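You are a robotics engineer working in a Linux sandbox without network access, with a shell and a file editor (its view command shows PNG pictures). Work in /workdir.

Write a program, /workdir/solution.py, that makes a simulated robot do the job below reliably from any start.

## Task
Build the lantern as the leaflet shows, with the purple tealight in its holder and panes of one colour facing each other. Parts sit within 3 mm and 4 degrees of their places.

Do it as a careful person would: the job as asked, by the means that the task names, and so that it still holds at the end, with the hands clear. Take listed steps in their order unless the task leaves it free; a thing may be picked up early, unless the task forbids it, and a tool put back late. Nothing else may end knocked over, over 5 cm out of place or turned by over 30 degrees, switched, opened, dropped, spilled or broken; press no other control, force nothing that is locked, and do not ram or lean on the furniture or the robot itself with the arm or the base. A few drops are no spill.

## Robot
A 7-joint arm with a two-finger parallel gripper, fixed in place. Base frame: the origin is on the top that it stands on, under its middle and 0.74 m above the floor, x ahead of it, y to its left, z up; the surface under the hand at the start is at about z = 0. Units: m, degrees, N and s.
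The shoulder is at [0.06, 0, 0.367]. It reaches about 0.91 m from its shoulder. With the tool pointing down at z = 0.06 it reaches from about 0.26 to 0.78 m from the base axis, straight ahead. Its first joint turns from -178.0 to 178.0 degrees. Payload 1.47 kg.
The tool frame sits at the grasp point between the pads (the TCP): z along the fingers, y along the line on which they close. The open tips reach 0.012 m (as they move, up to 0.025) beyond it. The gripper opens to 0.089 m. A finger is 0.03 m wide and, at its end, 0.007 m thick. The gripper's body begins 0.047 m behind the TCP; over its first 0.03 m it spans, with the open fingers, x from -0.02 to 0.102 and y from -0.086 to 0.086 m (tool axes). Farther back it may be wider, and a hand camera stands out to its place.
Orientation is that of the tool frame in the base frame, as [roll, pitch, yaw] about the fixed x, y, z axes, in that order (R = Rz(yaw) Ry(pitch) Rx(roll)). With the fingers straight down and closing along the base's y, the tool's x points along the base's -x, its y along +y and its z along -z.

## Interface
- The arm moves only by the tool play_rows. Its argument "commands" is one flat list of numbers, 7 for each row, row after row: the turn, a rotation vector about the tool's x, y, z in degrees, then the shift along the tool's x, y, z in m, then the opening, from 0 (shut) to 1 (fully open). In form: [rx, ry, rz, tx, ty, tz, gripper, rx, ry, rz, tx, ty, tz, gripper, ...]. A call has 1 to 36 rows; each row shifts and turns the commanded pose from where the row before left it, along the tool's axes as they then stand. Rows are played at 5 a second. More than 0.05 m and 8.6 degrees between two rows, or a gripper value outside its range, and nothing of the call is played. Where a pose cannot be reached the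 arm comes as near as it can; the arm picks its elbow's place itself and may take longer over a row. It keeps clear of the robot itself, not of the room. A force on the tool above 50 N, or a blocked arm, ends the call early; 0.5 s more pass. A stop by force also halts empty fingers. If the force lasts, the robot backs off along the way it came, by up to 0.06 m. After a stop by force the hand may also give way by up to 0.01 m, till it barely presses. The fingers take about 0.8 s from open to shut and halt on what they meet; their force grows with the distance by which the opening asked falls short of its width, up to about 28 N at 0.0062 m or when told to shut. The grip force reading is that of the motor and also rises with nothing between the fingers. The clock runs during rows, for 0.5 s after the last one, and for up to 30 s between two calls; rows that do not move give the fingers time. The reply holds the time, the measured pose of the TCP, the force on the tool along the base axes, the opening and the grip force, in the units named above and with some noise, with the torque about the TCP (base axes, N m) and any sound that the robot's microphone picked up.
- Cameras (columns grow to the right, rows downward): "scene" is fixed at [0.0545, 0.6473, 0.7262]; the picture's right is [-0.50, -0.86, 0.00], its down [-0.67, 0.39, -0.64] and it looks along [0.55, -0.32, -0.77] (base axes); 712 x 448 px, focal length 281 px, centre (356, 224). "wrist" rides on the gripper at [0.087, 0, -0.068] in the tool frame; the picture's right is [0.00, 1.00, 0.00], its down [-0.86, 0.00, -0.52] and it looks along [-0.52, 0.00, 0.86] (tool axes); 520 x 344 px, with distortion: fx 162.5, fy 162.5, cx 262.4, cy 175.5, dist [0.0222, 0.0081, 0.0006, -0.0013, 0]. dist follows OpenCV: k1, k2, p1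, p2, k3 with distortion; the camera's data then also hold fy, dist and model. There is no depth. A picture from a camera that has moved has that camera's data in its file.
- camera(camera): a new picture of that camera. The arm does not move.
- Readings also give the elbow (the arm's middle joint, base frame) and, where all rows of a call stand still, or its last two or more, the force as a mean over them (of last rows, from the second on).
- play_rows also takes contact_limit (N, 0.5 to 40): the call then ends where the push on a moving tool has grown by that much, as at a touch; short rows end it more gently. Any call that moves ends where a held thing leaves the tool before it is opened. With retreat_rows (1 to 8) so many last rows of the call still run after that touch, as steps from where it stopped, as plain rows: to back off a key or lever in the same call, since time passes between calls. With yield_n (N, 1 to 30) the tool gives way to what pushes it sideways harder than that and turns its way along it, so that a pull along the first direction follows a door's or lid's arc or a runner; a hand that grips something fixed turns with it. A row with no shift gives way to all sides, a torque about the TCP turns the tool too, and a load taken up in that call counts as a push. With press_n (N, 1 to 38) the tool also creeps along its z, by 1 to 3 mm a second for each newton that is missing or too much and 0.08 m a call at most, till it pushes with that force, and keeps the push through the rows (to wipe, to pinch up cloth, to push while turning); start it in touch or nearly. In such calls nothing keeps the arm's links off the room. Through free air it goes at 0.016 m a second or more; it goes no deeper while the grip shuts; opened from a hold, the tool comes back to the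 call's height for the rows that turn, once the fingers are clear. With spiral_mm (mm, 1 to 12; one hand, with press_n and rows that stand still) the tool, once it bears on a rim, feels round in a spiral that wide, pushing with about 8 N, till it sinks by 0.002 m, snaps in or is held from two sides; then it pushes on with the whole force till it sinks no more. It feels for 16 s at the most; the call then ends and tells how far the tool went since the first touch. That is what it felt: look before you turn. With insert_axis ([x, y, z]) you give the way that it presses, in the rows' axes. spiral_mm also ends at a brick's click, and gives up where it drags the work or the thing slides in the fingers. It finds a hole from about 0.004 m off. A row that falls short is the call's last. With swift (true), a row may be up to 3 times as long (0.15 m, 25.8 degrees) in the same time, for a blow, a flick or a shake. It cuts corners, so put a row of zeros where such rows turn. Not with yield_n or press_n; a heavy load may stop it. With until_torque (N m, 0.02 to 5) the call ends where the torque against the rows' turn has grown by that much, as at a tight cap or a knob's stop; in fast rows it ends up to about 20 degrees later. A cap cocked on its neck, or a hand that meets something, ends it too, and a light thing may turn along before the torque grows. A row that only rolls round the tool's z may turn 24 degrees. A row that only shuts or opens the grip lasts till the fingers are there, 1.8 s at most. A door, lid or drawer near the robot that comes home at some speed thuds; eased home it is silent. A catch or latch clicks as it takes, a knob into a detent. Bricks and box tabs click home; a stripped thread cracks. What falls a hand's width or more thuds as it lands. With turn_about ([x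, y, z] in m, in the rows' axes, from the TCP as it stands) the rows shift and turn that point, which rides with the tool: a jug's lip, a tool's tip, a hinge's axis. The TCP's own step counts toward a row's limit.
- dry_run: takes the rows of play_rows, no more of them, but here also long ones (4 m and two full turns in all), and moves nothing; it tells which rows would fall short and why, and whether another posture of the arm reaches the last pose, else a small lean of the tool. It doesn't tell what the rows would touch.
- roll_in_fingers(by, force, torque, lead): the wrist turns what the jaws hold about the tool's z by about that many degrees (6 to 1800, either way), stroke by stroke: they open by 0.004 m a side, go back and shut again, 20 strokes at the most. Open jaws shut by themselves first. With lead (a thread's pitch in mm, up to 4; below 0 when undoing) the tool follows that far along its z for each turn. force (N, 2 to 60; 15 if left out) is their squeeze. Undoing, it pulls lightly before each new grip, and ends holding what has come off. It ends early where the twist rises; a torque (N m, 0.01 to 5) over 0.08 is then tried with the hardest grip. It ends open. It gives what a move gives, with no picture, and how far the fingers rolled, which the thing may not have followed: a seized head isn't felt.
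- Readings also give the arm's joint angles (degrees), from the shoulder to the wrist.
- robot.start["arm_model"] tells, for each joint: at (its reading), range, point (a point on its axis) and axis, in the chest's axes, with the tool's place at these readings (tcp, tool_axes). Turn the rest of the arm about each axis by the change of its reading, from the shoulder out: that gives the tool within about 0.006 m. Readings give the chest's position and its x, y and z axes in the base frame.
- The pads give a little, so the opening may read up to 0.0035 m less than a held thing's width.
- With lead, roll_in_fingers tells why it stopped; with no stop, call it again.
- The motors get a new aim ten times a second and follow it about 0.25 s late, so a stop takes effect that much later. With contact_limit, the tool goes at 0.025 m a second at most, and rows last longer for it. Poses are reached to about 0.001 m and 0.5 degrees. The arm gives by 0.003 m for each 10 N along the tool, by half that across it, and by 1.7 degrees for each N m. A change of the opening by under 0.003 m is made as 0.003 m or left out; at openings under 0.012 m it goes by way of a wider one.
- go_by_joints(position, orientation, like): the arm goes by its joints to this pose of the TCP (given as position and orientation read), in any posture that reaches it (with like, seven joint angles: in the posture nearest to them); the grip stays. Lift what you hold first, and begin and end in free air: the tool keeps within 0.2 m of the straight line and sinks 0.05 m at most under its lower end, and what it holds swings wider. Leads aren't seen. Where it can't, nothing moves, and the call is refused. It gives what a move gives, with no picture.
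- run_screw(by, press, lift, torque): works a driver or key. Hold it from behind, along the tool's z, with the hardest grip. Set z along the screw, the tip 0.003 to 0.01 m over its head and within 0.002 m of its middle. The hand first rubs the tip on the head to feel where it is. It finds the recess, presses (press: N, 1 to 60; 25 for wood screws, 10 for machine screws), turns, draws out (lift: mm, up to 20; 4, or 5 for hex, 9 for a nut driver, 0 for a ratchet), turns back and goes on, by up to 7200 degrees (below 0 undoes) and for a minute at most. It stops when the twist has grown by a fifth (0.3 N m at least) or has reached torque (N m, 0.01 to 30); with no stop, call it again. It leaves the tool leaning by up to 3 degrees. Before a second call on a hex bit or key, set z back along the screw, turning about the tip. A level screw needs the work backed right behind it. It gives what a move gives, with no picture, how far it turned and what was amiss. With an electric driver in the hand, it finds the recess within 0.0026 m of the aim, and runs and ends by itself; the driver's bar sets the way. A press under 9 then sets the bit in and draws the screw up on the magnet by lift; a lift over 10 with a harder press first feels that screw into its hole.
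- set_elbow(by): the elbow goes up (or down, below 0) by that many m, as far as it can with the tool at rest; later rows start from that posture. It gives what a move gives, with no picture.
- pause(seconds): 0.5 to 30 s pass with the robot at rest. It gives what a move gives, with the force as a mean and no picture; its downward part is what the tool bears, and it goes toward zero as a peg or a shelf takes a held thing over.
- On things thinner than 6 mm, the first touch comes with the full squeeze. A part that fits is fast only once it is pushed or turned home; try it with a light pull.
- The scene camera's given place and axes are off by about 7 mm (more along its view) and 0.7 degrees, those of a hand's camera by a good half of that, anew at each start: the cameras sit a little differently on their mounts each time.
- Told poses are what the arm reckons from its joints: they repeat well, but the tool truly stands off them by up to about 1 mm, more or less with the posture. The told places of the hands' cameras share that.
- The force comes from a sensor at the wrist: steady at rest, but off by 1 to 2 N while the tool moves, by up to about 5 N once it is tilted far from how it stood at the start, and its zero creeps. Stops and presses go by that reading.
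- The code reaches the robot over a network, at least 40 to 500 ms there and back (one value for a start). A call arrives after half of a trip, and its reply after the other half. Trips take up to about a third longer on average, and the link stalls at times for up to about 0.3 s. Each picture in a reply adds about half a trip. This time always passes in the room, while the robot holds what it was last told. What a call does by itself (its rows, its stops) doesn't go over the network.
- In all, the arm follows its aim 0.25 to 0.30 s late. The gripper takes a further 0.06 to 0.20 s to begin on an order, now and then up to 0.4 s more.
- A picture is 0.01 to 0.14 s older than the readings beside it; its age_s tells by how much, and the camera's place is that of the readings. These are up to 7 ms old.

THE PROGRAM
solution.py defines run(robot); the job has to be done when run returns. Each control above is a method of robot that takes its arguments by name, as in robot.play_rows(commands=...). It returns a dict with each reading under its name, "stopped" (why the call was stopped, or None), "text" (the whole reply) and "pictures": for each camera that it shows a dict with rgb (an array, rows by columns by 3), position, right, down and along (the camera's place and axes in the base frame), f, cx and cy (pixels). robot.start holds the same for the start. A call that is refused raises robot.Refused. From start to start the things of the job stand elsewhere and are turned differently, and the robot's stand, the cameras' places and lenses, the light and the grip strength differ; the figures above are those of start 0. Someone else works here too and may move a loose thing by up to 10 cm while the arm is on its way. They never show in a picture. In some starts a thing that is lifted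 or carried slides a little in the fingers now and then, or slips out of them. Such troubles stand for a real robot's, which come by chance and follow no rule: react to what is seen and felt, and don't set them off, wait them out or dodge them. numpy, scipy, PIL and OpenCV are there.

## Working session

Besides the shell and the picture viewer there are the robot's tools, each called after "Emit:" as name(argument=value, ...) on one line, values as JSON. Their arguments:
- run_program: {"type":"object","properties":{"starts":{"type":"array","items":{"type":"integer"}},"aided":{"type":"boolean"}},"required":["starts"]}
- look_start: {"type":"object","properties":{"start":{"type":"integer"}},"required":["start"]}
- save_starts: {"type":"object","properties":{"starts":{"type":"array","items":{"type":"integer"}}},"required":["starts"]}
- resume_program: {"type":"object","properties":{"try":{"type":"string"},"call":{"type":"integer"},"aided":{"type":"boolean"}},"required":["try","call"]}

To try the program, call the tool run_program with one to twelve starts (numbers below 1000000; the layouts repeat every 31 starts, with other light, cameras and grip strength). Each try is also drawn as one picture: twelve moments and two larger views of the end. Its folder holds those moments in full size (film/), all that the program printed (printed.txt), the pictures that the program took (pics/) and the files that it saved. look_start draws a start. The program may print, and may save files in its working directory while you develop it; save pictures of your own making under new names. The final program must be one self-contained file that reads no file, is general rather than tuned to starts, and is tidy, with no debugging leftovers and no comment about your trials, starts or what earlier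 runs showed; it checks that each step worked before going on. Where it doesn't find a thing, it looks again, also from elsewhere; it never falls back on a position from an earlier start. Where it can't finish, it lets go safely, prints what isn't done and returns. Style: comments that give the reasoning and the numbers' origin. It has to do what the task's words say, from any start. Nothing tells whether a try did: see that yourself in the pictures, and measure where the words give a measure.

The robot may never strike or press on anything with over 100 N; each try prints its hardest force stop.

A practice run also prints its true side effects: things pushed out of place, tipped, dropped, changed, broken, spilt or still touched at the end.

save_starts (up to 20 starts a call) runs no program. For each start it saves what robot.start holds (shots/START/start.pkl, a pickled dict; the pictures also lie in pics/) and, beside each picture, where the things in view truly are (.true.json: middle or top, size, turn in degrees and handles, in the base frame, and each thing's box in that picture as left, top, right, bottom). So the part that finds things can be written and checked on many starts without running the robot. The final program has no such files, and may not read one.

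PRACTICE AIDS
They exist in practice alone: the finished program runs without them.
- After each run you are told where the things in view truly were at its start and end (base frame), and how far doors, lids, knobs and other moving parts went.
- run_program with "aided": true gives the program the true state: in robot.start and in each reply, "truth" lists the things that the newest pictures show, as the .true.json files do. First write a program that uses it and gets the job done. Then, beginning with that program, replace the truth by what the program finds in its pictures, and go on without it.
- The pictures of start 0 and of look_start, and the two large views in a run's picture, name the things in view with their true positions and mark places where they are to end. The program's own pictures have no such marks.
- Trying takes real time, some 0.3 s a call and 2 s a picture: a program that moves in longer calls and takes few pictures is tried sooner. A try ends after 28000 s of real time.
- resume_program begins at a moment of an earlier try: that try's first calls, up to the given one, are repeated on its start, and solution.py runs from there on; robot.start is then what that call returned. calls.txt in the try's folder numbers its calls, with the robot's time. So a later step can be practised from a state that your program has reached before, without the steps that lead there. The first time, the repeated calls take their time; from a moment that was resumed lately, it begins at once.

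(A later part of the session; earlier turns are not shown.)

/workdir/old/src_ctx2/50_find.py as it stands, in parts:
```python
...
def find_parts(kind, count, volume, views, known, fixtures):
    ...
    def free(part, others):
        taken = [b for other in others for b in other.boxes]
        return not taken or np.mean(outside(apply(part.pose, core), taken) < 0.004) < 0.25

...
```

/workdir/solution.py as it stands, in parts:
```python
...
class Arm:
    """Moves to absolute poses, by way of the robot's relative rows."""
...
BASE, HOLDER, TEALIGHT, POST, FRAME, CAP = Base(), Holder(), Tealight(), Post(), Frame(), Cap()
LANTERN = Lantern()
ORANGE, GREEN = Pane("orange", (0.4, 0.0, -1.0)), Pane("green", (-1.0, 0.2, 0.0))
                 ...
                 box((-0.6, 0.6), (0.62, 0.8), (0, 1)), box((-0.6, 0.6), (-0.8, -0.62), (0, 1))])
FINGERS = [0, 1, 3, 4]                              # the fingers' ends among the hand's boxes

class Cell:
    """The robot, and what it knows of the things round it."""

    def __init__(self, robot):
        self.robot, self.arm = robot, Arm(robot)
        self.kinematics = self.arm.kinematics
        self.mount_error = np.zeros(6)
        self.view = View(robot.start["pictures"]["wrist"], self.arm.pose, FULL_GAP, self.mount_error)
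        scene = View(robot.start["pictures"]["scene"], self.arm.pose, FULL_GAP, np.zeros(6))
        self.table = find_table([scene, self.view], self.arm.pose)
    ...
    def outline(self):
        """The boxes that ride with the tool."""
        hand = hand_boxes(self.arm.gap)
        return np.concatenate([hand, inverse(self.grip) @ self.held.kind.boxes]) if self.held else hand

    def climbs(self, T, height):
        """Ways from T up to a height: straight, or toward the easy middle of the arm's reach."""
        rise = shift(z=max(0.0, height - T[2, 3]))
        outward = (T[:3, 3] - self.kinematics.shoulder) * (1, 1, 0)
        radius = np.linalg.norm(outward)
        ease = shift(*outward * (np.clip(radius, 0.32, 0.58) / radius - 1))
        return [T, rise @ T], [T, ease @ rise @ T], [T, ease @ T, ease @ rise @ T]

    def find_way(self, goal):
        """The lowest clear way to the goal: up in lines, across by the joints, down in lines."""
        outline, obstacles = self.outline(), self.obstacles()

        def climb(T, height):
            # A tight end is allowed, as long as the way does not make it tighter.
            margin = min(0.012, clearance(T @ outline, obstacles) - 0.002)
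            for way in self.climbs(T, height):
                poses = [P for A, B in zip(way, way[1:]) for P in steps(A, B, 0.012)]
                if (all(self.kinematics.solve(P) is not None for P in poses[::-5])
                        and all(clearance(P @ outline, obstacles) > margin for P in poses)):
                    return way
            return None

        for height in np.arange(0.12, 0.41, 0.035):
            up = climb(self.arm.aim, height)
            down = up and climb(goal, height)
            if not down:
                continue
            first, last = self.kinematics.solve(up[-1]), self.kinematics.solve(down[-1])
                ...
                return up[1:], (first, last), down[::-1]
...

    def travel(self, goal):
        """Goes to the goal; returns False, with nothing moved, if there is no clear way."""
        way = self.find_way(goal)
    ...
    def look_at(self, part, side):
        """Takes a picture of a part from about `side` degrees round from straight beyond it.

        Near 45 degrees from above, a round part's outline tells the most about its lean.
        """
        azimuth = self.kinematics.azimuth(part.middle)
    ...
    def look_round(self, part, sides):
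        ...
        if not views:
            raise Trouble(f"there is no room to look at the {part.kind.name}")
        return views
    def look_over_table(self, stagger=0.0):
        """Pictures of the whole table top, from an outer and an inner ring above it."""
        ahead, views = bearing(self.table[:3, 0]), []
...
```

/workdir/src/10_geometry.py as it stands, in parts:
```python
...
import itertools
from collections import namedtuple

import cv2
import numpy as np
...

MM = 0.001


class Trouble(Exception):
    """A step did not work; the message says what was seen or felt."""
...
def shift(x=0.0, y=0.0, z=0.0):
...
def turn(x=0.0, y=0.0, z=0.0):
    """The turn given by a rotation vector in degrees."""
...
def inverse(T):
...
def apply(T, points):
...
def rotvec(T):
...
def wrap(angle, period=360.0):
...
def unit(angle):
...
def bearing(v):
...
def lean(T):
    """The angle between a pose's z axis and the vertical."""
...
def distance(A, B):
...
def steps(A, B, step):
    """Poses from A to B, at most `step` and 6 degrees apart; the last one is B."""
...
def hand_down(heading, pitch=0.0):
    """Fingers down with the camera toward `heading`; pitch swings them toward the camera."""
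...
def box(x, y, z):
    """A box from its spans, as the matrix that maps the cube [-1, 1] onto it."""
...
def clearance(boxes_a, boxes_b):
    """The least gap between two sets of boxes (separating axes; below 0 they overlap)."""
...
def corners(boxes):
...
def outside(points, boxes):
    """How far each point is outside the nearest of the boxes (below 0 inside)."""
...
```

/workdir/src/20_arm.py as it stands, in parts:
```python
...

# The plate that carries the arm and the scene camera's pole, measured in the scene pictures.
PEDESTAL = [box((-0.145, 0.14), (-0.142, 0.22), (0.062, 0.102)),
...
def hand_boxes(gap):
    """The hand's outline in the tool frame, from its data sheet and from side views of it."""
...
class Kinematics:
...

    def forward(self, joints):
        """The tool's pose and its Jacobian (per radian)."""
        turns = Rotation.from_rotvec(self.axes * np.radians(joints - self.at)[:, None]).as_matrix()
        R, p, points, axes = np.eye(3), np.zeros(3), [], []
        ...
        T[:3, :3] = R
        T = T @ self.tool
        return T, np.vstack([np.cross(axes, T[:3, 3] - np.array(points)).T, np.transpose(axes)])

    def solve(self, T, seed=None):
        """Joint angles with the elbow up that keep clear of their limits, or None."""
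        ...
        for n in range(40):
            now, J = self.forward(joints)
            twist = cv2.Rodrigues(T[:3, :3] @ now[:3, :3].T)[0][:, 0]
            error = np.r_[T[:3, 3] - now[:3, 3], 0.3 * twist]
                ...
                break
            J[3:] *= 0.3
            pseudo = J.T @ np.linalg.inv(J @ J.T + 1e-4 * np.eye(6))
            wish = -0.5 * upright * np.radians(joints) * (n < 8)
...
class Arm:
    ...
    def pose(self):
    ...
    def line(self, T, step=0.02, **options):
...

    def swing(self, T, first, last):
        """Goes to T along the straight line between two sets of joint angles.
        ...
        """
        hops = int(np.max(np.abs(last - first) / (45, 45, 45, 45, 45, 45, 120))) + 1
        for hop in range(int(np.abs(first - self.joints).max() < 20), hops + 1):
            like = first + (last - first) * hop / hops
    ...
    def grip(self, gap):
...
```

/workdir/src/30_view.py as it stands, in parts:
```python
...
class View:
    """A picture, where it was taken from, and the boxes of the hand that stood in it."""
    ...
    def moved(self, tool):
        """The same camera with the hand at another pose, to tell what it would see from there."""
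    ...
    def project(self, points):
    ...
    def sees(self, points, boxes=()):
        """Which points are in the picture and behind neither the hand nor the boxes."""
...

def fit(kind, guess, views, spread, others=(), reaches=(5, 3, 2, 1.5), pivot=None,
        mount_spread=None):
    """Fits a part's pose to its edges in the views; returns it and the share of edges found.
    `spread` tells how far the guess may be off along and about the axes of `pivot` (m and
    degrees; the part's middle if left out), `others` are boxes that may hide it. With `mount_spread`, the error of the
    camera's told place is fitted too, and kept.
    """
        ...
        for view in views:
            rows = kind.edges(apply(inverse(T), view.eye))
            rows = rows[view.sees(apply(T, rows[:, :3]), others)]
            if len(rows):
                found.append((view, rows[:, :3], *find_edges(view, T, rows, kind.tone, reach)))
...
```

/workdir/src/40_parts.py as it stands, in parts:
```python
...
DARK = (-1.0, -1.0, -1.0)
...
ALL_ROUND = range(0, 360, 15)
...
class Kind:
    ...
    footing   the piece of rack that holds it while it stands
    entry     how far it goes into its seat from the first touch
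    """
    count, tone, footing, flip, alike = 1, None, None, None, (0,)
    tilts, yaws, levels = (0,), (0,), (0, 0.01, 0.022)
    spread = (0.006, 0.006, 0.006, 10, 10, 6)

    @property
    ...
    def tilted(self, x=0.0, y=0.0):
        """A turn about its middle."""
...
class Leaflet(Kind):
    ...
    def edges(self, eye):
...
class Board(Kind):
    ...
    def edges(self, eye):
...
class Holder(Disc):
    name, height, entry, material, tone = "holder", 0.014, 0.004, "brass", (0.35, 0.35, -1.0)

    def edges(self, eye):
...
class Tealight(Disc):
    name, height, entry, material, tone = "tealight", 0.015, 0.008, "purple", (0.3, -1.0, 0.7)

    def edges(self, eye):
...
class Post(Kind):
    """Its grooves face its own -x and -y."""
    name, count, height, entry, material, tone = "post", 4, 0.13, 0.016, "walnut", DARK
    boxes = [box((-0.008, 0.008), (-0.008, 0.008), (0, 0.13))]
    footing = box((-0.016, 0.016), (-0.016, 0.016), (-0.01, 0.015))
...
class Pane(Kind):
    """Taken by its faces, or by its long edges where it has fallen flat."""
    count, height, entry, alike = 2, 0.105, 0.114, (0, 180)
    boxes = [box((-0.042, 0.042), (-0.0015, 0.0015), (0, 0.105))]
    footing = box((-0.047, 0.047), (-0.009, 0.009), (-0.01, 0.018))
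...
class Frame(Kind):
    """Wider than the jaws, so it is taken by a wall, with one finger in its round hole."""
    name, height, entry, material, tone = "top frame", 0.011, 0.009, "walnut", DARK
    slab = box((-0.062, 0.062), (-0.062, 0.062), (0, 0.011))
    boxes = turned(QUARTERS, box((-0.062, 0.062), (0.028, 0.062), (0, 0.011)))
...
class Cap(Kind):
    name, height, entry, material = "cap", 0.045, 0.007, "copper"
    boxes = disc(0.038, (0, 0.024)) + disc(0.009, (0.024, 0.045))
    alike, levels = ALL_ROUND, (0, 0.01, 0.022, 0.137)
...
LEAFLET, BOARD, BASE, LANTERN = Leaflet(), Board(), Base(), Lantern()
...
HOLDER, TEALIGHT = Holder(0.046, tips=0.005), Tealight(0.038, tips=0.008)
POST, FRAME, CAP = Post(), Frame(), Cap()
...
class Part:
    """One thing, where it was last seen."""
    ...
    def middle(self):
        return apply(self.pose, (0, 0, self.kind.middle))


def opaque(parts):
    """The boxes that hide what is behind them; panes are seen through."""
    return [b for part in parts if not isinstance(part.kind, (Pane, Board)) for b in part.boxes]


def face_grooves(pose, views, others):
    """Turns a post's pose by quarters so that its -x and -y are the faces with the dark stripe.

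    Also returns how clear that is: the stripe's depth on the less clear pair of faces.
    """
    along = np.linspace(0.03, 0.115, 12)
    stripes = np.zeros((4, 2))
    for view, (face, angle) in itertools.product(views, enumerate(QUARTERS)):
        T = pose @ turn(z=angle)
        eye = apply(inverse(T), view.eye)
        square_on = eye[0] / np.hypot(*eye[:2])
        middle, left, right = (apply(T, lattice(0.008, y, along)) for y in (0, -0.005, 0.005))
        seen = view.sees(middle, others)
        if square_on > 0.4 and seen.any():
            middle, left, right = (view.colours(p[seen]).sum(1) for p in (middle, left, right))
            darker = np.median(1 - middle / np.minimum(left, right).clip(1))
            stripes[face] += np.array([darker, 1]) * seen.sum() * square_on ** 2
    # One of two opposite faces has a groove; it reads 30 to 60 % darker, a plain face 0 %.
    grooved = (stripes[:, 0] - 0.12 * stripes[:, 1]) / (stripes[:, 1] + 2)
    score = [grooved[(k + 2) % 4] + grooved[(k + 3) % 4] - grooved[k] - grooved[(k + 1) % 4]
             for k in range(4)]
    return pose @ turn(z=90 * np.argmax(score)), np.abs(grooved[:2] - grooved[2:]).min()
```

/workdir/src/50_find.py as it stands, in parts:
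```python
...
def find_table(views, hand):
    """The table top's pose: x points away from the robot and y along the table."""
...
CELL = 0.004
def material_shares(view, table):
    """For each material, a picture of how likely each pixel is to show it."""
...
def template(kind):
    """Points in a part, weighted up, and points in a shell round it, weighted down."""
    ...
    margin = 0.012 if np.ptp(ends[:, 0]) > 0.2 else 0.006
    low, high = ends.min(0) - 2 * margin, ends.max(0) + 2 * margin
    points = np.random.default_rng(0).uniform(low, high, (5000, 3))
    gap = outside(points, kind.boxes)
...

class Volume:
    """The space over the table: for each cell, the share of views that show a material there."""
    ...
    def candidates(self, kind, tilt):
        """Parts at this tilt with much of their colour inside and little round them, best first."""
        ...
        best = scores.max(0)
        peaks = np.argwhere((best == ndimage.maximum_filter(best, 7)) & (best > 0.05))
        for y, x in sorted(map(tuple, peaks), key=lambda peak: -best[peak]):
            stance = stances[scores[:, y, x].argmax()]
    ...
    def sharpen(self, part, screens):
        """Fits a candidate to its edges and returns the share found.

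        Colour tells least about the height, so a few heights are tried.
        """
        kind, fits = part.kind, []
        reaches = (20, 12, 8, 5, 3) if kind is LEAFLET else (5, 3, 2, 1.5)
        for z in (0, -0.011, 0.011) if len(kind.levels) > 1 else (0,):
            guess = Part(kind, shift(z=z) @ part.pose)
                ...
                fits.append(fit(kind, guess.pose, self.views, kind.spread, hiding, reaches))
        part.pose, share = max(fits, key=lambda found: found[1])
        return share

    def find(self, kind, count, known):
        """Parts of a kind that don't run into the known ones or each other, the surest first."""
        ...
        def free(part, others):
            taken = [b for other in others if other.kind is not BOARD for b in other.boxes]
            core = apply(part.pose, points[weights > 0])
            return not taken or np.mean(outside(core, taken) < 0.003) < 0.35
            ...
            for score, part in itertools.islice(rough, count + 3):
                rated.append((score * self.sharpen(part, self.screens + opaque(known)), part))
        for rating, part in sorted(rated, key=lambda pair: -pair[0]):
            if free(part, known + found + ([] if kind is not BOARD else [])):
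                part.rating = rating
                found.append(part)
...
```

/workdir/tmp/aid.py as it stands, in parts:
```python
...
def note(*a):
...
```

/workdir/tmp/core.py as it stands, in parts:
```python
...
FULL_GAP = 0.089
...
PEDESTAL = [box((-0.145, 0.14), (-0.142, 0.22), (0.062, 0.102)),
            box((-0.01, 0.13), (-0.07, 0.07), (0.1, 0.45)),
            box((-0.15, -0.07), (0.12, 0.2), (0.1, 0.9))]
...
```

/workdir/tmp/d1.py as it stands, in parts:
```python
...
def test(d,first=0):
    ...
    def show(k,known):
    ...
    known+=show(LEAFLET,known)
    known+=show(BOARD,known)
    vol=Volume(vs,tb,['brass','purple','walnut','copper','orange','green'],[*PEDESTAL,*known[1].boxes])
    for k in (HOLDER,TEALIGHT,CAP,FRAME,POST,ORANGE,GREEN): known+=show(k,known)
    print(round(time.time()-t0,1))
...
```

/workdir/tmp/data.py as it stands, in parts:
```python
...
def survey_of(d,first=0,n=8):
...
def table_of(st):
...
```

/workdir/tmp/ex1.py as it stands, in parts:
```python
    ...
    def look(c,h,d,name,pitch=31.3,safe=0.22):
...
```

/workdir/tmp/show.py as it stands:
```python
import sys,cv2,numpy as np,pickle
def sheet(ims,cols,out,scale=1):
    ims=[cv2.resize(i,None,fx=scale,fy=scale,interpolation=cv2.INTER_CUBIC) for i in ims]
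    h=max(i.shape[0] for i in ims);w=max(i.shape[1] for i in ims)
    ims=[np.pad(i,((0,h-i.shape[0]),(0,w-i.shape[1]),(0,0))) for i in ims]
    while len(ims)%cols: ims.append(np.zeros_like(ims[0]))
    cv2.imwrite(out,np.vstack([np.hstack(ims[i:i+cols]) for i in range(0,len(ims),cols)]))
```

```bash
cd /workdir && python - <<'E'
import re
p='src/20_arm.py';s=open(p).read()
s=s.replace('''    def forward(self, joints):
        """The tool's pose and its Jacobian (per radian)."""
''','''    def forward(self, joints):
        """The tool's pose, a point on each joint's axis, and these axes."""
''')
s=s.replace('''        T = T @ self.tool
        return T, np.vstack([np.cross(axes, T[:3, 3] - np.array(points)).T, np.transpose(axes)])
''','''        return T @ self.tool, np.array(points), np.array(axes)

    def forearm(self, joints):
        """A box round the forearm and the wrist's motor, which lie along the fifth joint's axis."""
        _, points, axes = self.forward(joints)
        T = shift(*points[5])
        T[:3, :3] = np.column_stack([axes[5], np.cross(axes[4], axes[5]), axes[4]])
        return T @ box((-0.06, 0.06), (-0.045, 0.045), (-0.25, 0.045))
''')
s=s.replace('''            now, J = self.forward(joints)
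''','''            now, points, axes = self.forward(joints)
''')
s=s.replace('''            J[3:] *= 0.3
''','''            J = np.vstack([np.cross(axes, now[:3, 3] - points).T, 0.3 * axes.T])
''')
s=s.replace('''    def swing(self, T, first, last):''','''    def swing(self, T, first, last, hop_size):''')
s=s.replace('''        hops = int(np.max(np.abs(last - first) / (45, 45, 45, 45, 45, 45, 120))) + 1
''','''        hops = int(np.max(np.abs(last - first) / (1, 1, 1, 1, 1, 1, 2.7)) / hop_size) + 1
''')
open(p,'w').write(s)

p='src/50_find.py';s=open(p).read()
s=s.replace('''        reaches = (20, 12, 8, 5, 3) if kind is LEAFLET else (5, 3, 2, 1.5)
''','''        reaches = (20, 12, 8, 5, 3) if kind in (LEAFLET, BOARD) else (5, 3, 2, 1.5)
''')
s=s.replace('''            taken = [b for other in others if other.kind is not BOARD for b in other.boxes]
''','''            taken = [b for other in others for b in other.boxes]
''')
s=s.replace('''                rated.append((score * self.sharpen(part, self.screens + opaque(known)), part))
        for rating, part in sorted(rated, key=lambda pair: -pair[0]):
            if free(part, known + found + ([] if kind is not BOARD else [])):
''','''                share = self.sharpen(part, self.screens + opaque(known))
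                # A thing can lie or lean in many more ways than stand, so one fits more often by chance.
                odds = np.interp(min(lean(part.pose), 180 - lean(part.pose)), (10, 30, 70, 85), (1, 0.5, 0.5, 0.75))
                rated.append((score * share * odds, part))
        for rating, part in sorted(rated, key=lambda pair: -pair[0]):
            if free(part, known + found):
''')
open(p,'w').write(s)
p='tmp/d1.py';s=open(p).read()
s=s.replace("known+=show(BOARD,known)","show(BOARD,known)").replace("FRAME,POST,ORANGE,GREEN","FRAME,ORANGE,GREEN,POST")
open(p,'w').write(s)
E
(python tmp/d1.py 'runs/017*' 0 > tmp/o1.txt & python tmp/d1.py 'runs/017*' 1 > tmp/o2.txt; wait); cat tmp/o1.txt tmp/o2.txt
```

```text
017_start12 base 0.25/1 | 0.01/101; leaf 0.18/24 | 0.04/9; boar 0.24/1; hold 0.38/1 | 0.02/508L85; teal 0.27/0L21 | 0.11/24L96; cap 0.19/1 | 0.03/109; top  0.20/0 | 0.05/73; oran 0.21/1 0.20/2 | 0.07/40; gree 0.28/1 0.26/2 | 0.10/27; post 0.34/1 0.26/1 0.25/1 0.21/1 | 0.07/491; 28.8
017_start32 base 0.15/4 | 0.01/634; leaf 0.20/23 | 0.03/74; boar 0.21/2; hold 0.39/3 | 0.03/579L84; teal 0.63/3; cap 0.19/2 | 0.03/660L16; top  0.20/0 | 0.04/77; oran 0.17/1 0.14/1 | 0.04/33; gree 0.23/2 0.22/1 | 0.11/22; post 0.35/1 0.26/2 0.25/3 0.20/2 | 0.10/554L85; 28.6
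017_start36 base 0.20/4 | 0.03/293; leaf 0.12/25 | 0.03/496; boar 0.10/28; hold 0.25/2 | 0.03/512; teal 0.53/2; cap 0.16/3 | 0.06/39; top  0.24/1 | 0.06/84; oran 0.17/1 0.16/2 | 0.04/38; gree 0.28/1 0.23/8 | 0.13/46; post 0.25/1 0.23/1 0.22/1 0.18/1 | 0.09/437; 27.0
017_start38 base 0.14/3 | 0.01/681; leaf 0.16/24 | 0.03/66; boar 0.16/2; hold 0.26/1 | 0.02/532L85; teal 0.63/2 | 0.17/19L83; cap 0.13/2 | 0.03/56; top  0.18/1 | 0.03/85; oran 0.19/1 0.14/1 | 0.05/29; gree 0.23/2 0.17/1 | 0.07/1003L53; post 0.26/2 0.22/2 0.21/2 0.19/2 | 0.05/406; 27.4
017_start31 base 0.12/5 | 0.01/760; leaf 0.18/23 | 0.05/15; boar 0.18/2 0.01/16; hold 0.37/2L15 | 0.02/673L83; teal 0.62/1 | 0.00/674L92; cap 0.18/1; top  0.20/2; oran 0.20/2 0.19/1 | 0.07/39; gree 0.26/1 0.25/2 | 0.09/29; post 0.33/0 0.27/1 0.25/0 0.22/1 | 0.07/560L88; 28.9
017_start33 base 0.17/5 | 0.00/664; leaf 0.17/25 | 0.04/13; boar 0.20/1; hold 0.50/1 | 0.02/428L99; teal 0.32/2L21 | 0.10/18L76; cap 0.18/5 | 0.03/271; top  0.21/1 | 0.04/84; oran 0.22/2 0.17/2 | 0.05/31; gree 0.23/2 0.19/1 | 0.11/26; post 0.26/1 0.23/2 0.22/2 0.21/1 | 0.06/427; 27.3
017_start37 base 0.20/3 | 0.02/84; leaf 0.14/25; boar 0.21/2; hold 0.16/1L16 | 0.02/552L86; teal 0.61/1 | 0.12/15L72; cap 0.20/1 | 0.05/594; top  0.18/1 | 0.05/83; oran 0.17/2 0.17/2 | 0.05/28; gree 0.20/2 0.20/2 | 0.10/45; post 0.28/1 0.24/1 0.23/1 0.21/1 | 0.09/480L61; 27.8
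017_start42 base 0.21/1 | 0.02/796; leaf 0.18/25 | 0.05/71; boar 0.22/2; hold 0.55/1 | 0.02/198L15; teal 0.63/1 | 0.17/14L86; cap 0.17/2 | 0.04/61; top  0.21/1 | 0.05/77; oran 0.24/3 0.22/3 | 0.07/28; gree 0.30/2 0.26/2 | 0.12/24; post 0.27/2 0.25/2 0.20/2 0.14/14 | 0.11/139L61; 26.1
```

```bash
cd /workdir && python - <<'E'
p='src/50_find.py';s=open(p).read()
s=s.replace('''        peaks = np.argwhere((best == ndimage.maximum_filter(best, 7)) & (best > 0.05))
''','''        apart = max(7, int(np.ptp(corners(kind.boxes), axis=0)[:2].min() / CELL))
        peaks = np.argwhere((best == ndimage.maximum_filter(best, apart)) & (best > 0.05))
''')
open(p,'w').write(s)
E
cat > tmp/d2.py <<'E'
from data import *
for d in sorted(glob.glob('/workdir/runs/017*')):
    vs,tr,st,err=survey_of(d);tb=table_of(st)
    vol=Volume(vs,tb,['paper','slate','pine','walnut'],PEDESTAL)
    b=vol.find(BASE,1,[])[0];b.pose,_=fit(BASE,b.pose,vs,BASE.spread,PEDESTAL,(6,4,3,2,1.5,1.5),None,[.003,.003,.007]+[.4]*3)
    l=vol.find(LEAFLET,1,[])[0]
    o=d[-7:]
    for p in vol.find(BOARD,2,[]):
        t=min([t for t in tr if 'board' in t['name']],key=lambda t:np.linalg.norm((p.middle-t['centre'])[:2]))
        o+=' %.2f %s %.0f;'%(p.rating,((p.middle-t['centre'])[:2]*1e3).round(),wrap(bearing(p.pose[:3,0])-t['yaw'],180))
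    print(o)
    if d.endswith('42'):
        vol=Volume(vs,tb,['walnut'],[*PEDESTAL,*l.boxes])
        for s,p in itertools.islice(vol.candidates(POST,0),8):
            t=min([t for t in tr if 'corner' in t['name']],key=lambda t:np.linalg.norm((p.middle-t['centre'])[:2]))
            a=(p.middle-t['centre'])*1e3;sh=vol.sharpen(p,vol.screens);print(round(s,2),a.round(),round(sh,2),((p.middle-t['centre'])*1e3).round())
E
python tmp/d2.py
```

```text
start12 0.02 [39. 19.] -39; 0.02 [26.  2.] -65;
start31 0.03 [ 7. 38.] 23; 0.01 [15.  4.] -70;
start32 0.21 [ 1. -1.] -0; 0.07 [ -2. -29.] 90;
start33 0.20 [0. 1.] -0; 0.09 [-20.  22.] 90; 0.00 [355. 104.] -69;
start36 0.07 [-31.  -3.] -90; 0.04 [-9. -6.] -79; 0.00 [-43. 574.] -84;
start37 0.21 [-0.  2.] 0; 0.07 [ -2. -27.] 89; 0.02 [108. 107.] -4; 0.01 [-160. -110.] -71;
start38 0.11 [-16.  24.] 90; 0.08 [-20. -23.] 90; 0.01 [-178.  350.] -76;
start42 0.22 [-1.  1.] 0; 0.09 [-21.  20.] -90;
0.38 [-2. -2. 11.] 0.66 [-1.  0. -1.]
0.31 [-4.  3. 11.] 0.87 [-1.  0. -1.]
0.29 [ 0. -3. 11.] 0.7 [-1. -0. -1.]
0.26 [ 2. -4. 11.] 0.53 [ 0. -1. 14.]
0.19 [-392.  177.  -11.] 0.33 [-393.  178.   -2.]
0.18 [-466.  210.   -1.] 0.34 [-464.  212.   -6.]
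0.18 [ 66. -67. -11.] 0.47 [ 65. -65.  -4.]
0.18 [-442.  235.  -11.] 0.3 [-442.  235.  -12.]
```

```bash
cd /workdir && python - <<'E'
p='src/50_find.py';s=open(p).read()
s=s.replace('''    low, high = ends.min(0) - 2 * margin, ends.max(0) + 2 * margin
''','''    room = 2 * margin * np.array([1, 1, len(kind.levels) > 1])      # none above, if its level is known
    low, high = ends.min(0) - room, ends.max(0) + room
''')
open(p,'w').write(s)
E
python tmp/d2.py | head -8
```

```text
start12 0.31 [-1.  0.] -0; 0.22 [-29.  -0.] 90; 0.00 [-21. 455.] 27;
start31 0.34 [1. 1.] -0; 0.12 [-28.   4.] -90; 0.00 [ 37. 488.] 20;
start32 0.41 [ 1. -1.] -0; 0.20 [-2. -0.] -0;
start33 0.41 [-0.  1.] 0; 0.31 [-1.  1.] -0; 0.00 [330. 224.] -24;
start36 0.40 [-1.  0.] 0; 0.22 [-2. -1.] 0;
start37 0.40 [-0.  2.] 0; 0.25 [-2.  1.] -0;
start38 0.37 [1. 2.] -0; 0.27 [-1. -1.] -0; 0.00 [-199.  324.] -16;
start42 0.29 [0. 1.] 0; 0.20 [-23.  19.] -90; 0.00 [124. 471.] 82;
```

```bash
cd /workdir && python - <<'E'
p='src/50_find.py';s=open(p).read()
old=s[s.index('        Colour tells least about the height'):s.index('        part.pose, share = max(fits')]
new='''        Colour tells least about the height, and about which side of a board is the longer one.
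        """
        kind, fits = part.kind, []
        reaches = (20, 12, 8, 5, 3) if kind in (LEAFLET, BOARD) else (5, 3, 2, 1.5)
        for z, angle in itertools.product((0, -0.011, 0.011) if len(kind.levels) > 1 else (0,),
                                          (0, 90) if kind is BOARD else (0,)):
            guess = Part(kind, shift(z=z) @ part.pose @ turn(z=angle))
            if corners(guess.boxes)[:, 2].min() > -0.006:
                hiding = screens + (guess.footing if kind is not LEAFLET else [])
                fits.append(fit(kind, guess.pose, self.views, kind.spread, hiding, reaches))
'''
s=s.replace(old,new)
open(p,'w').write(s)
E
python tmp/d2.py | head -8
```

```text
start12 0.41 [-0.  1.] -0; 0.31 [-1.  0.] -0; 0.00 [-23. 452.] -71;
start31 0.34 [1. 1.] -0; 0.25 [-0.  0.] 0; 0.00 [ 37. 488.] 20;
start32 0.41 [ 1. -1.] -0; 0.20 [-2. -0.] -0;
start33 0.41 [-0.  1.] 0; 0.31 [-1.  1.] -0; 0.00 [322. 266.] 59;
start36 0.40 [-1.  0.] 0; 0.22 [-2. -1.] 0;
start37 0.40 [-0.  2.] 0; 0.25 [-2.  1.] -0;
start38 0.37 [1. 2.] -0; 0.27 [-1. -1.] -0; 0.00 [-199.  324.] -16;
start42 0.39 [-1.  1.] 0; 0.29 [0. 1.] 0; 0.00 [124. 471.] 82;
```

```bash
cd /workdir && cat > src/60_cell.py <<'E'
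# --------------------------------------------------------------------------
# Moving and looking among the things on the table
# --------------------------------------------------------------------------

TABLE = box((-2, 2), (-2, 2), (-0.1, 0))
# In the table's frame: the wall behind it, a shelf 0.72 m up, and the racks at both its ends.
ROOM = np.array([box((0.38, 0.6), (-0.8, 0.8), (0, 1)), box((0.05, 0.6), (-0.8, 0.8), (0.71, 1)),
                 box((-0.6, 0.6), (0.62, 0.8), (0, 1)), box((-0.6, 0.6), (-0.8, -0.62), (0, 1))])
# Room for things that have not been found: as tall as the leaflet at first, then as a full tray.
TALL, LOW = (box((-2, 2), (-2, 2), (-0.1, z)) for z in (0.28, 0.07))
FINGERS = [0, 1, 3, 4]      # the fingers' ends among the hand's boxes
HOVER = 0.045               # this far over a grip, the fingertips are 15 mm clear of any part


def hover(T, height=HOVER):
    """The tool's pose drawn upward, square to the jaws so that they pass the part's sides."""
    up = (0, 0, 1) - T[2, 1] * T[:3, 1]
    return shift(*height * up / np.linalg.norm(up)) @ T


class Cell:
    """The robot, and what it knows of the things round it."""

    def __init__(self, robot):
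        self.robot, self.arm = robot, Arm(robot)
        self.kinematics = self.arm.kinematics
        self.mount_error = np.zeros(6)
        pictures = robot.start["pictures"]
        self.first_view = View(pictures["wrist"], self.arm.pose, FULL_GAP, self.mount_error)
        scene = View(pictures["scene"], self.arm.pose, FULL_GAP, np.zeros(6))
        self.table = find_table([scene, self.first_view], self.arm.pose)
        self.clutter, self.racks = TALL, []
        self.fixed, self.loose, self.built = [], [], []     # the first built part is the base
        self.held = self.grip = None

    def parts(self, but=None):
        return [part for part in self.fixed + self.loose + self.built if part is not but]

    def obstacles(self, but=None):
        return np.array([*PEDESTAL, TABLE, *self.table @ ROOM, *self.racks,
                         *(b for part in self.parts(but) for b in part.boxes)])

    def screens(self, but=None):
        """The boxes that may hide a part."""
        in_hand = list(self.arm.pose @ carried(self.held.kind, self.grip)) if self.held else []
        return [*PEDESTAL, *self.racks, *opaque(self.parts(but)), *in_hand]

    def outline(self):
        """The boxes that ride with the tool."""
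        in_hand = carried(self.held.kind, self.grip) if self.held else []
        return np.array([*hand_boxes(self.arm.gap), *in_hand])

    def elbow_room(self, joints, obstacles):
        """Whether the forearm is clear of all but the pedestal, which the robot minds itself."""
        return (joints is not None
                and clearance(self.kinematics.forearm(joints), obstacles[len(PEDESTAL):]) > 0.01)

    def strain(self, T, grip, obstacles):
        """How awkward it is to grip or let go at a pose; infinite where hand or arm can't."""
        hand = hand_boxes(grip.opening)
        hands = np.array([T @ hand_boxes(grip.width), T @ hand, hover(T, 0.02) @ hand, hover(T) @ hand])
        fingers = clearance(hands[:, FINGERS], obstacles)
        if fingers < -0.0002:
            return np.inf
        body = clearance(np.delete(hands[1:], FINGERS, 1), obstacles)
        if body < 0.004:
            return np.inf
        joints = self.kinematics.solve(T)
        if not self.elbow_room(joints, obstacles) or self.kinematics.solve(hover(T), joints) is None:
            return np.inf
        # About one point each: 5 mm less room for a finger, 10 mm for the body, a wrist rolled
        # by 130 degrees, and an elbow 10 degrees nearer to straight or 4 degrees to its stop.
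        return (max(0.0, 0.01 - fingers) * 200 + (0.03 - body) * 100 + (joints[6] / 130) ** 2
                + max(0.0, 70 - joints[3]) / 10 + max(0.0, joints[3] - 174) / 4)

    def climbs(self, T, height):
        """Ways from T up to a height: straight, or toward the easy middle of the arm's reach."""
        rise = shift(z=max(0.0, height - T[2, 3]))
        outward = (T[:3, 3] - self.kinematics.shoulder) * (1, 1, 0)
        radius = np.linalg.norm(outward)
        ease = shift(*outward * (np.clip(radius, 0.32, 0.58) / radius - 1))
        return [T, rise @ T], [T, ease @ rise @ T], [T, ease @ T, ease @ rise @ T]

    def find_way(self, start, goal, outline, obstacles):
        """The lowest clear way to the goal: up in lines, across by the joints, down in lines."""
        kinematics = self.kinematics

        def climb(T, height):
            # A tight end is allowed, as long as the way does not make it tighter.
            margin = min(0.012, clearance(T @ outline, obstacles) - 0.002)
            for way in self.climbs(T, height):
                poses = [P for A, B in zip(way, way[1:]) for P in steps(A, B, 0.012)]
                if (all(self.elbow_room(kinematics.solve(P), obstacles) for P in poses[::-5])
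                        and all(clearance(P @ outline, obstacles) > margin for P in poses)):
                    return way
            return None

        def clear(joints):
            boxes = kinematics.forward(joints)[0] @ outline
            return (clearance(boxes, [*obstacles, self.clutter]) > 0.02
                    and self.elbow_room(joints, obstacles))

        for height in np.arange(0.12, 0.41, 0.035):
            up = climb(start, height)
            down = up and climb(goal, height)
            if down:
                first, last = kinematics.solve(up[-1]), kinematics.solve(down[-1])
                if all(map(clear, np.linspace(first, last, int(np.abs(last - first).max() / 1.5) + 2))):
                    return up[1:], (first, last), down[::-1]
        return None

    def travel(self, goal):
        """Goes to the goal; returns False, with nothing moved, if there is no clear way."""
        way = self.find_way(self.arm.aim, goal, self.outline(), self.obstacles())
        if way is None:
            return False
        up, joints, down = way
        self.move(*up)
        # The robot goes the faster the longer the hop, so a load is carried in short ones.
        self.check(self.arm.swing(down[0], *joints, hop_size=12 if self.held else 45))
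        self.move(*down[1:])
        return True

    def move(self, *poses):
        for T in poses:
            if not np.allclose(T, self.arm.aim):
                self.check(self.arm.line(T))

    def check(self, stopped):
        if stopped:
            raise Trouble(f"the arm stopped on its way ({stopped})")

    def picture(self):
        picture = self.robot.camera(camera="wrist")["pictures"]["wrist"]
        return View(picture, self.arm.pose, self.arm.gap, self.mount_error)

    def picture_from(self, T):
        """A picture past the open fingers, or None if there is no clear way to that pose."""
        if not self.travel(T):
            return None
        if self.arm.opening < 1:
            self.arm.grip(FULL_GAP)
        return self.picture()

    def look_at(self, part, side):
        """Takes a picture of a part from about `side` degrees round from straight beyond it.

        Near 45 degrees from above, a round part's outline tells the most about its lean.
        """
        azimuth = self.kinematics.azimuth(part.middle)
        camera = (inverse(self.first_view.tool) @ self.first_view.told)[:3, 3]
        obstacles, options = [*self.obstacles(), self.clutter], []
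        screens = self.screens(part) if part.kind is not LANTERN else opaque(self.fixed + self.loose)
        for far, slant, aside, twist, outward in itertools.product(
                (0.17, 0.21, 0.26, 0.32), (45, 30), (0, 25, -25), (0, 45, -45), (0, 25)):
            toward = unit(azimuth + side + aside)
            eye = part.middle + far * (np.sin(np.radians(slant)) * toward
                                       + (0, 0, np.cos(np.radians(slant))))
            T = turn(*-outward * unit(azimuth + 90)) @ hand_down(azimuth + side + aside + twist)
            T[:3, 3] = eye - T[:3, :3] @ camera
            if clearance(T @ hand_boxes(FULL_GAP), obstacles) > 0.022:
                points = apply(part.pose, part.kind.edges(apply(inverse(part.pose), eye))[::3, :3])
                unseen = 1 - self.first_view.moved(T).sees(points, screens).mean()
                cost = 12 * far - slant / 20 + abs(aside) / 30 + abs(twist) / 90 + outward / 30
                options.append((cost + 6 * unseen, T))
        reachable = (T for _, T in sorted(options, key=first) if self.kinematics.solve(T) is not None)
        return next(filter(None, map(self.picture_from, itertools.islice(reachable, 12))), None)

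    def look_round(self, part, sides):
        if wrap(bearing(self.arm.aim[:3, 0]) - self.kinematics.azimuth(self.arm.aim[:3, 3])) > 0:
            sides = sides[::-1]         # begin on the side that the camera is on
        views = [view for view in (self.look_at(part, side) for side in sides) if view]
        if not views:
            raise Trouble(f"there is no room to look at the {part.kind.name}")
        return views

    def look_over_table(self, stagger):
        """Pictures of the whole table top, from an outer and an inner ring above it."""
        ahead, views = bearing(self.table[:3, 0]), []
        outer = [(angle, 0.56, 0, 3) for angle in (-15, 17, 49, 81)]
        inner = [(angle, 0.38, 155, 8) for angle in (75, 45, 15, -15)]
        for angle, farthest, twist, pitch in outer + inner:
            azimuth = ahead + angle + stagger
            for radius in np.arange(farthest, 0.3, -0.03):
                place = self.kinematics.shoulder * (1, 1, 0) + radius * unit(azimuth) + (0, 0, 0.35)
                T = shift(*place) @ hand_down(azimuth + twist, pitch)
                if clearance(T @ hand_boxes(FULL_GAP), self.table @ ROOM) > 0.025:
                    view = self.picture_from(T)
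                    if view:
                        views.append(view)
                        break
        if len(views) < 4:
            raise Trouble("there is no room to look over the table")
        return views


E
python - <<'E'
p='/workdir/src/60_cell.py';s=open(p).read()
s=s.replace("first, last = kinematics.solve(up[-1]), kinematics.solve(down[-1])","ends = kinematics.solve(up[-1]), kinematics.solve(down[-1])")
s=s.replace("if all(map(clear, np.linspace(first, last, int(np.abs(last - first).max() / 1.5) + 2))):\n                    return up[1:], (first, last), down[::-1]","if all(map(clear, np.linspace(*ends, int(np.ptp(ends, axis=0).max() / 1.5) + 2))):\n                    return up[1:], ends, down[::-1]")
s=s.replace("key=first","key=by_cost")
open(p,'w').write(s)
p='/workdir/src/10_geometry.py';s=open(p).read()
s=s.replace("from collections import namedtuple\n","from collections import namedtuple\nfrom operator import itemgetter\n").replace("MM = 0.001\n","MM = 0.001\nby_cost = itemgetter(0)     # options are tuples that begin with their cost\n")
open(p,'w').write(s)
E
```

```text
(no output)
```

```bash
cd /workdir && python - <<'E'
p='src/40_parts.py';s=open(p).read()
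s=s.replace('''    entry     how far it goes into its seat from the first touch
    """
    count, tone, footing, flip, alike = 1, None, None, None, (0,)
''','''    entry     how far it goes into its seat from the first touch
    slack     how far short of its seat it may stop and yet be in, since it can slide in the fingers
    push      the force in N at which lowering it ends
    """
    count, tone, footing, flip, alike, push = 1, None, None, None, (0,), 4
''')
s=s.replace('''    name, height, entry, material, tone = "holder", 0.014, 0.004, "brass", (0.35, 0.35, -1.0)
''','''    name, height, material, tone = "holder", 0.014, "brass", (0.35, 0.35, -1.0)
    entry, slack = 0.004, 0.012     # too shallow a seat to be told by touch
''')
s=s.replace('''    name, height, entry, material, tone = "tealight", 0.015, 0.008, "purple", (0.3, -1.0, 0.7)
''','''    name, height, material, tone = "tealight", 0.015, "purple", (0.3, -1.0, 0.7)
    entry, slack = 0.008, 0.0055
''')
s=s.replace('''    name, count, height, entry, material, tone = "post", 4, 0.13, 0.016, "walnut", DARK
''','''    name, count, height, material, tone = "post", 4, 0.13, "walnut", DARK
    entry, slack, push = 0.016, 0.008, 9    # it takes some force to slide down the socket's chamfer
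''')
s=s.replace('''    count, height, entry, alike = 2, 0.105, 0.114, (0, 180)
''','''    count, height, alike = 2, 0.105, (0, 180)
    entry, slack = 0.114, 0.012
''')
s=s.replace('''    name, height, entry, material, tone = "top frame", 0.011, 0.009, "walnut", DARK
''','''    name, height, material, tone = "top frame", 0.011, "walnut", DARK
    entry, slack, push = 0.009, 0.006, 6
''')
s=s.replace('''    name, height, entry, material = "cap", 0.045, 0.007, "copper"
''','''    name, height, material = "cap", 0.045, "copper"
    entry, slack = 0.007, 0.005
''')
s=s.replace('''        return apply(self.pose, (0, 0, self.kind.middle))

''','''        return apply(self.pose, (0, 0, self.kind.middle))

    @property
    def poses(self):
        """Its pose, and the one end over end if that leaves it the same."""
        return [self.pose] if self.kind.flip is None else [self.pose, self.pose @ self.kind.flip]

    def misfit(self, seat):
        """How far its middle is from a seat, and by how many degrees it is turned from it."""
        kind, off = self.kind, [inverse(seat) @ pose for pose in self.poses]
        angles = [lean(T) if kind.alike is ALL_ROUND else np.linalg.norm(rotvec(T @ turn(z=angle)))
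                  for T, angle in itertools.product(off, kind.alike)]
        return np.linalg.norm(self.middle - Part(kind, seat).middle), min(angles)

    def level(self):
        """Lays it exactly on the table or a board, if it is seen to lie there within 2.5 mm."""
        axis = np.argmax(np.abs(self.pose[2, :3]))
        tilt = np.degrees(np.cross(self.pose[:3, axis] * np.sign(self.pose[2, axis]), (0, 0, 1)))
        flat = shift(*self.middle) @ turn(*tilt) @ shift(*-self.middle)
        seen = corners(self.boxes)
        for height in (0, BOARD.height):
            step = shift(z=height - apply(flat, seen)[:, 2].min()) @ flat
            if np.abs(apply(step, seen) - seen).max() < 0.0025 and seen[:, 2].max() < 0.06:
                self.pose = step @ self.pose
                return
        self.pose = shift(z=max(0.0, -seen[:, 2].min() - MM)) @ self.pose


def carried(kind, grip):
    """A held part's boxes in the tool's frame."""
    return inverse(grip.pose) @ np.array(kind.boxes)

''')
open(p,'w').write(s)

p='src/50_find.py';s=open(p).read()
old=s[s.index('    def find(self, kind, count, known):'):]
new='''    def find(self, kind, count, known=(), doubted=()):
        """Up to `count` parts of a kind that don't run into the known ones or each other.

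        `doubted` are parts that a closer look has not borne out.
        """
        points, weights = template(kind)

        def free(part, others):
            # The base and the holder have hollows for other parts to sit in.
            taken = [b for other in others if other.kind not in (BASE, HOLDER) for b in other.boxes]
            core = apply(part.pose, points[weights > 0])
            return not taken or np.mean(outside(core, taken) < 0.003) < 0.35

        def odds(part):
            # A thing can lean or lie in many more ways than stand, so one fits more often by chance.
            tilt = min(lean(part.pose), 180 - lean(part.pose))
            doubts = sum(np.linalg.norm(part.middle - other.middle) < 0.015
                         for other in doubted if other.kind is kind)
            return np.interp(tilt, (20, 30, 70, 85), (1, 0.5, 0.5, 0.75)) * 0.6 ** doubts

        rated, found = [], []
        for tilt in kind.tilts if count else ():
            rough = (pair for pair in self.candidates(kind, tilt) if free(pair[1], known))
            for score, part in itertools.islice(rough, count + 3):
                rating = score * self.sharpen(part, [*self.screens, *opaque(known)])
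                part.rating = rating  # DEV
                if rating > 0.035:      # parts in plain view rate 0.12 or more
                    rated.append((-rating * odds(part), part))
        for _, part in sorted(rated, key=by_cost):
            if len(found) < count and free(part, [*known, *found]):
                found.append(part)
        return found

    def free_spots(self):
        """Points of the table top with 70 mm of bare table all round."""
        bare = np.pad(self.shares["table"][0] > 0.4, 1)
        rows, columns = np.nonzero(ndimage.distance_transform_edt(bare)[1::12, 1::12] * CELL > 0.07)
        return apply(self.corner, np.c_[columns, rows, 0 * rows] * 12 * CELL)


'''
s=s.replace(old,new)
open(p,'w').write(s)
E
cat > src/65_lookout.py <<'E'
class Lookout(Cell):
    """Keeps what is known of the parts true to what the hand's camera shows."""

    def __init__(self, robot):
        super().__init__(robot)
        self.doubted, self.spots = [], []

    @property
    def base(self):
        return self.built[0]

    def survey(self, stagger):
        """Finds everything on the table that is not built in yet."""
        self.clutter = TALL
        views = self.look_over_table(stagger)
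        volume = Volume(views, self.table, ("slate", "paper", "pine", "table"), PEDESTAL)
        self.locate_base(volume)
        leaflet = volume.find(LEAFLET, 1)
        if not leaflet:
            raise Trouble("the leaflet was not found")
        boards = volume.find(BOARD, 2)
        self.fixed, self.spots, self.loose = leaflet + boards, volume.free_spots(), []
        kinds = HOLDER, TEALIGHT, CAP, FRAME, ORANGE, GREEN, POST       # the least mistakable first
        volume = Volume(views, self.table, [*{kind.material for kind in kinds}], [*PEDESTAL, *opaque(leaflet)])
        for kind in kinds:
            count = kind.count - sum(part.kind is kind for part in self.built)
            found = volume.find(kind, count, leaflet + self.built + self.loose, self.doubted)
            note("found", kind.name, *[f"{p.rating:.2f}/{err(p)}" for p in found])
            self.loose += found
            if len(found) < count:
                raise Trouble(f"a {kind.name} was not found")
        # A rack stays when its part is taken, and runs on from one post to the next.
        racks = self.racks + [b for part in self.loose for b in part.footing]
        posts = [b for part in self.loose if part.kind is POST for b in part.footing]
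        racks += [shift(*(B - A)[:3, 3] / 2) @ A
                  for A, B in itertools.combinations(posts, 2) if distance(A, B) < 0.06]
        self.racks = [b for b in racks if any(clearance(b, board.boxes) < 0 for board in boards)]
        self.clutter = LOW

    def locate_base(self, volume):
        found = volume.find(BASE, 1)
        note("found base", *[f"{p.rating:.2f}/{err(p)}" for p in found])
        if self.built:
            # With a lantern on it little of the base shows; the close look that follows decides.
            if found and distance(found[0].pose, self.base.pose) > 0.008:
                spin = bearing((inverse(self.base.pose) @ found[0].pose)[:3, 0])
                self.move_built(found[0].pose @ turn(z=wrap(spin, 90) - spin) @ inverse(self.base.pose))
        elif found:
            self.built = found
            self.calibrate(volume.views)
        else:
            raise Trouble("the base was not found")

    def calibrate(self, views):
        """Fits the base and the error of the camera's told place together.

        The base lies flat on the table, so views from all round leave no doubt about either.
        The error's spread is that of the camera's mount, from the robot's description.
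        """
        self.base.pose, share = fit(BASE, self.base.pose, views, BASE.spread, self.screens(self.base),
                                    WIDE, mount_spread=(0.003, 0.003, 0.007, 0.4, 0.4, 0.4))
        note("calibrated", self.mount_error[:3] * 1000, self.mount_error[3:], share, err(self.base))
        return share

    def move_built(self, step):
        for part in self.built:
            part.pose = step @ part.pose

    def refit_built(self, part, views, reaches=NARROW):
        """Moves the lantern to where one of its flat parts is seen, if enough of that shows."""
        screens = self.screens(part)
        if sum(len(shown_edges(part.kind, part.pose, view, screens)) for view in views) > 25:
            pose, share = fit(part.kind, part.pose, views, BASE.spread, screens, reaches)
            note("  lantern moved", (pose - part.pose)[:3, 3] * 1000, rotvec(pose @ inverse(part.pose))[2], share)
            if share < 0.4:
                raise Trouble("the lantern is not where it was")
            self.move_built(pose @ inverse(part.pose))

    def look_over_lantern(self):
        """Measures where the base stands and how the posts lean in their sockets."""
        views = self.look_round(Part(LANTERN, self.base.pose), (-50, 50))
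        self.refit_built(self.base, views, WIDE)
        for post in self.built:
            if post.kind is POST:
                post.pose, share = fit(POST, post.pose, views, (1e-4, 1e-4, 1e-4, 2, 2, 1),
                                       self.screens(post), WIDE, pivot=post.pose @ shift(z=0.008))
                note("  post", apply(inverse(self.base.pose) @ post.pose, (0, 0, 0.13)) * 1000, share, err(post))
        return views

    def inspect(self, part):
        """Measures a loose part's pose from close by."""
        kind = part.kind
        views = self.look_round(part, (-120, 0, 120) if kind.alike is ALL_ROUND else (-60, 60))
        self.measure(part, views)
        if kind is POST:
            for side in (0, 180, 120, -120, None):
                part.pose, clear = face_grooves(part.pose, views, self.screens(part))
                note("  grooves", clear, err(part))
                if clear > 0.07:
                    break
                if side is None:
                    raise Trouble("a post's grooves could not be made out")
                views += filter(None, [self.look_at(part, side)])

    def measure(self, part, views):
        """Fits a part from several guesses, since an edge may be taken for its neighbour."""
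        kind, screens = part.kind, self.screens(part)
        spread = (0.005, 0.005, 0.005, 5, 5, 5)
        guesses = [shift(z=z) @ part.pose for z in (0, -0.006, 0.006)]
        if kind.alike is ALL_ROUND:     # these often rest on a board's edge, tilted by up to 25 degrees
            guesses += [part.pose @ kind.tilted(*18 * unit(a)[:2]) for a in range(0, 360, 60)]
            spread = (0.005, 0.005, 0.005, 20, 20, 1)
        elif kind.flip is not None:
            guesses += [part.pose @ shift(z=z) for z in (-0.012, 0.012)]
        fits = [fit(kind, guess, views, spread, screens, reaches)
                for guess, reaches in itertools.product(guesses, (NARROW, WIDE))]
        pose, share = max(fits, key=itemgetter(1))
        note("measured", kind.name, share, "colour", colour_share(Part(kind, pose), views, screens, self.table), err(Part(kind, pose)), len(views))
        if share < 0.45:
            self.doubted.append(part)
            raise Trouble(f"the {kind.name} is not where it was seen")
        part.pose = pose
        part.level()

    def expect(self, part):
        """Makes sure, with the hand over it, that nobody has moved a part since it was measured."""
        kind, view, screens = part.kind, self.picture(), self.screens(part)
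        if len(shown_edges(kind, part.pose, view, screens)) > 25:
            pose, share = fit(kind, part.pose, [view], (0.002, 0.002, 0.002, 2, 2, 2), screens)
            note("  expect", (Part(kind, pose).middle - part.middle) * 1000, share, "colour", colour_share(part, [view], screens, self.table))
            if share < 0.3 or np.linalg.norm(Part(kind, pose).middle - part.middle) > 0.004:
                raise Trouble(f"the {kind.name} has been moved")


E
python - <<'E'
p='/workdir/src/30_view.py';s=open(p).read()
s=s.replace('''def fit(kind, guess, views, spread, others=(), reaches=(5, 3, 2, 1.5), pivot=None,
        mount_spread=None):''','''def shown_edges(kind, T, view, screens):
    """The points on a part's edges that a view shows."""
    rows = kind.edges(apply(inverse(T), view.eye))
    return rows[view.sees(apply(T, rows[:, :3]), screens)]


# How many pixels to look for an edge, round by round. A pixel is 1.2 mm in a close look.
NARROW, WIDE = (5, 3, 2, 1.5), (10, 6, 4, 3, 2, 1.5, 1.5)


def fit(kind, guess, views, spread, screens=(), reaches=NARROW, pivot=None, mount_spread=None):''')
s=s.replace('''    degrees; the part's middle if left out), `others` are boxes that may hide it. With `mount_spread`, the error of the
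    camera's told place is fitted too, and kept.''','''    degrees; the part's middle if left out); `screens` are boxes that may hide it. With
    `mount_spread`, the error of the camera's told place is fitted too, and kept.''')
s=s.replace('''            rows = kind.edges(apply(inverse(T), view.eye))
            rows = rows[view.sees(apply(T, rows[:, :3]), others)]
''','''            rows = shown_edges(kind, T, view, screens)
''')
open(p,'w').write(s)
p='/workdir/src/50_find.py';s=open(p).read()
s=s.replace('''class Volume:''','''def colour_share(part, views, screens, table):
    """How much of a part shows its own colour."""
    points, weights = template(part.kind)
    points, shares = apply(part.pose, points[weights > 0]), [0.0]
    for view in views:
        pixels = view.project(points[view.sees(points, screens)]).round().astype(int)
        shares += list(material_shares(view, table)[part.kind.material][pixels[:, 1], pixels[:, 0]])
    return float(np.mean(shares))


class Volume:''')
s=s.replace("else (5, 3, 2, 1.5)","else NARROW")
open(p,'w').write(s)
E
```

```text
(no output)
```

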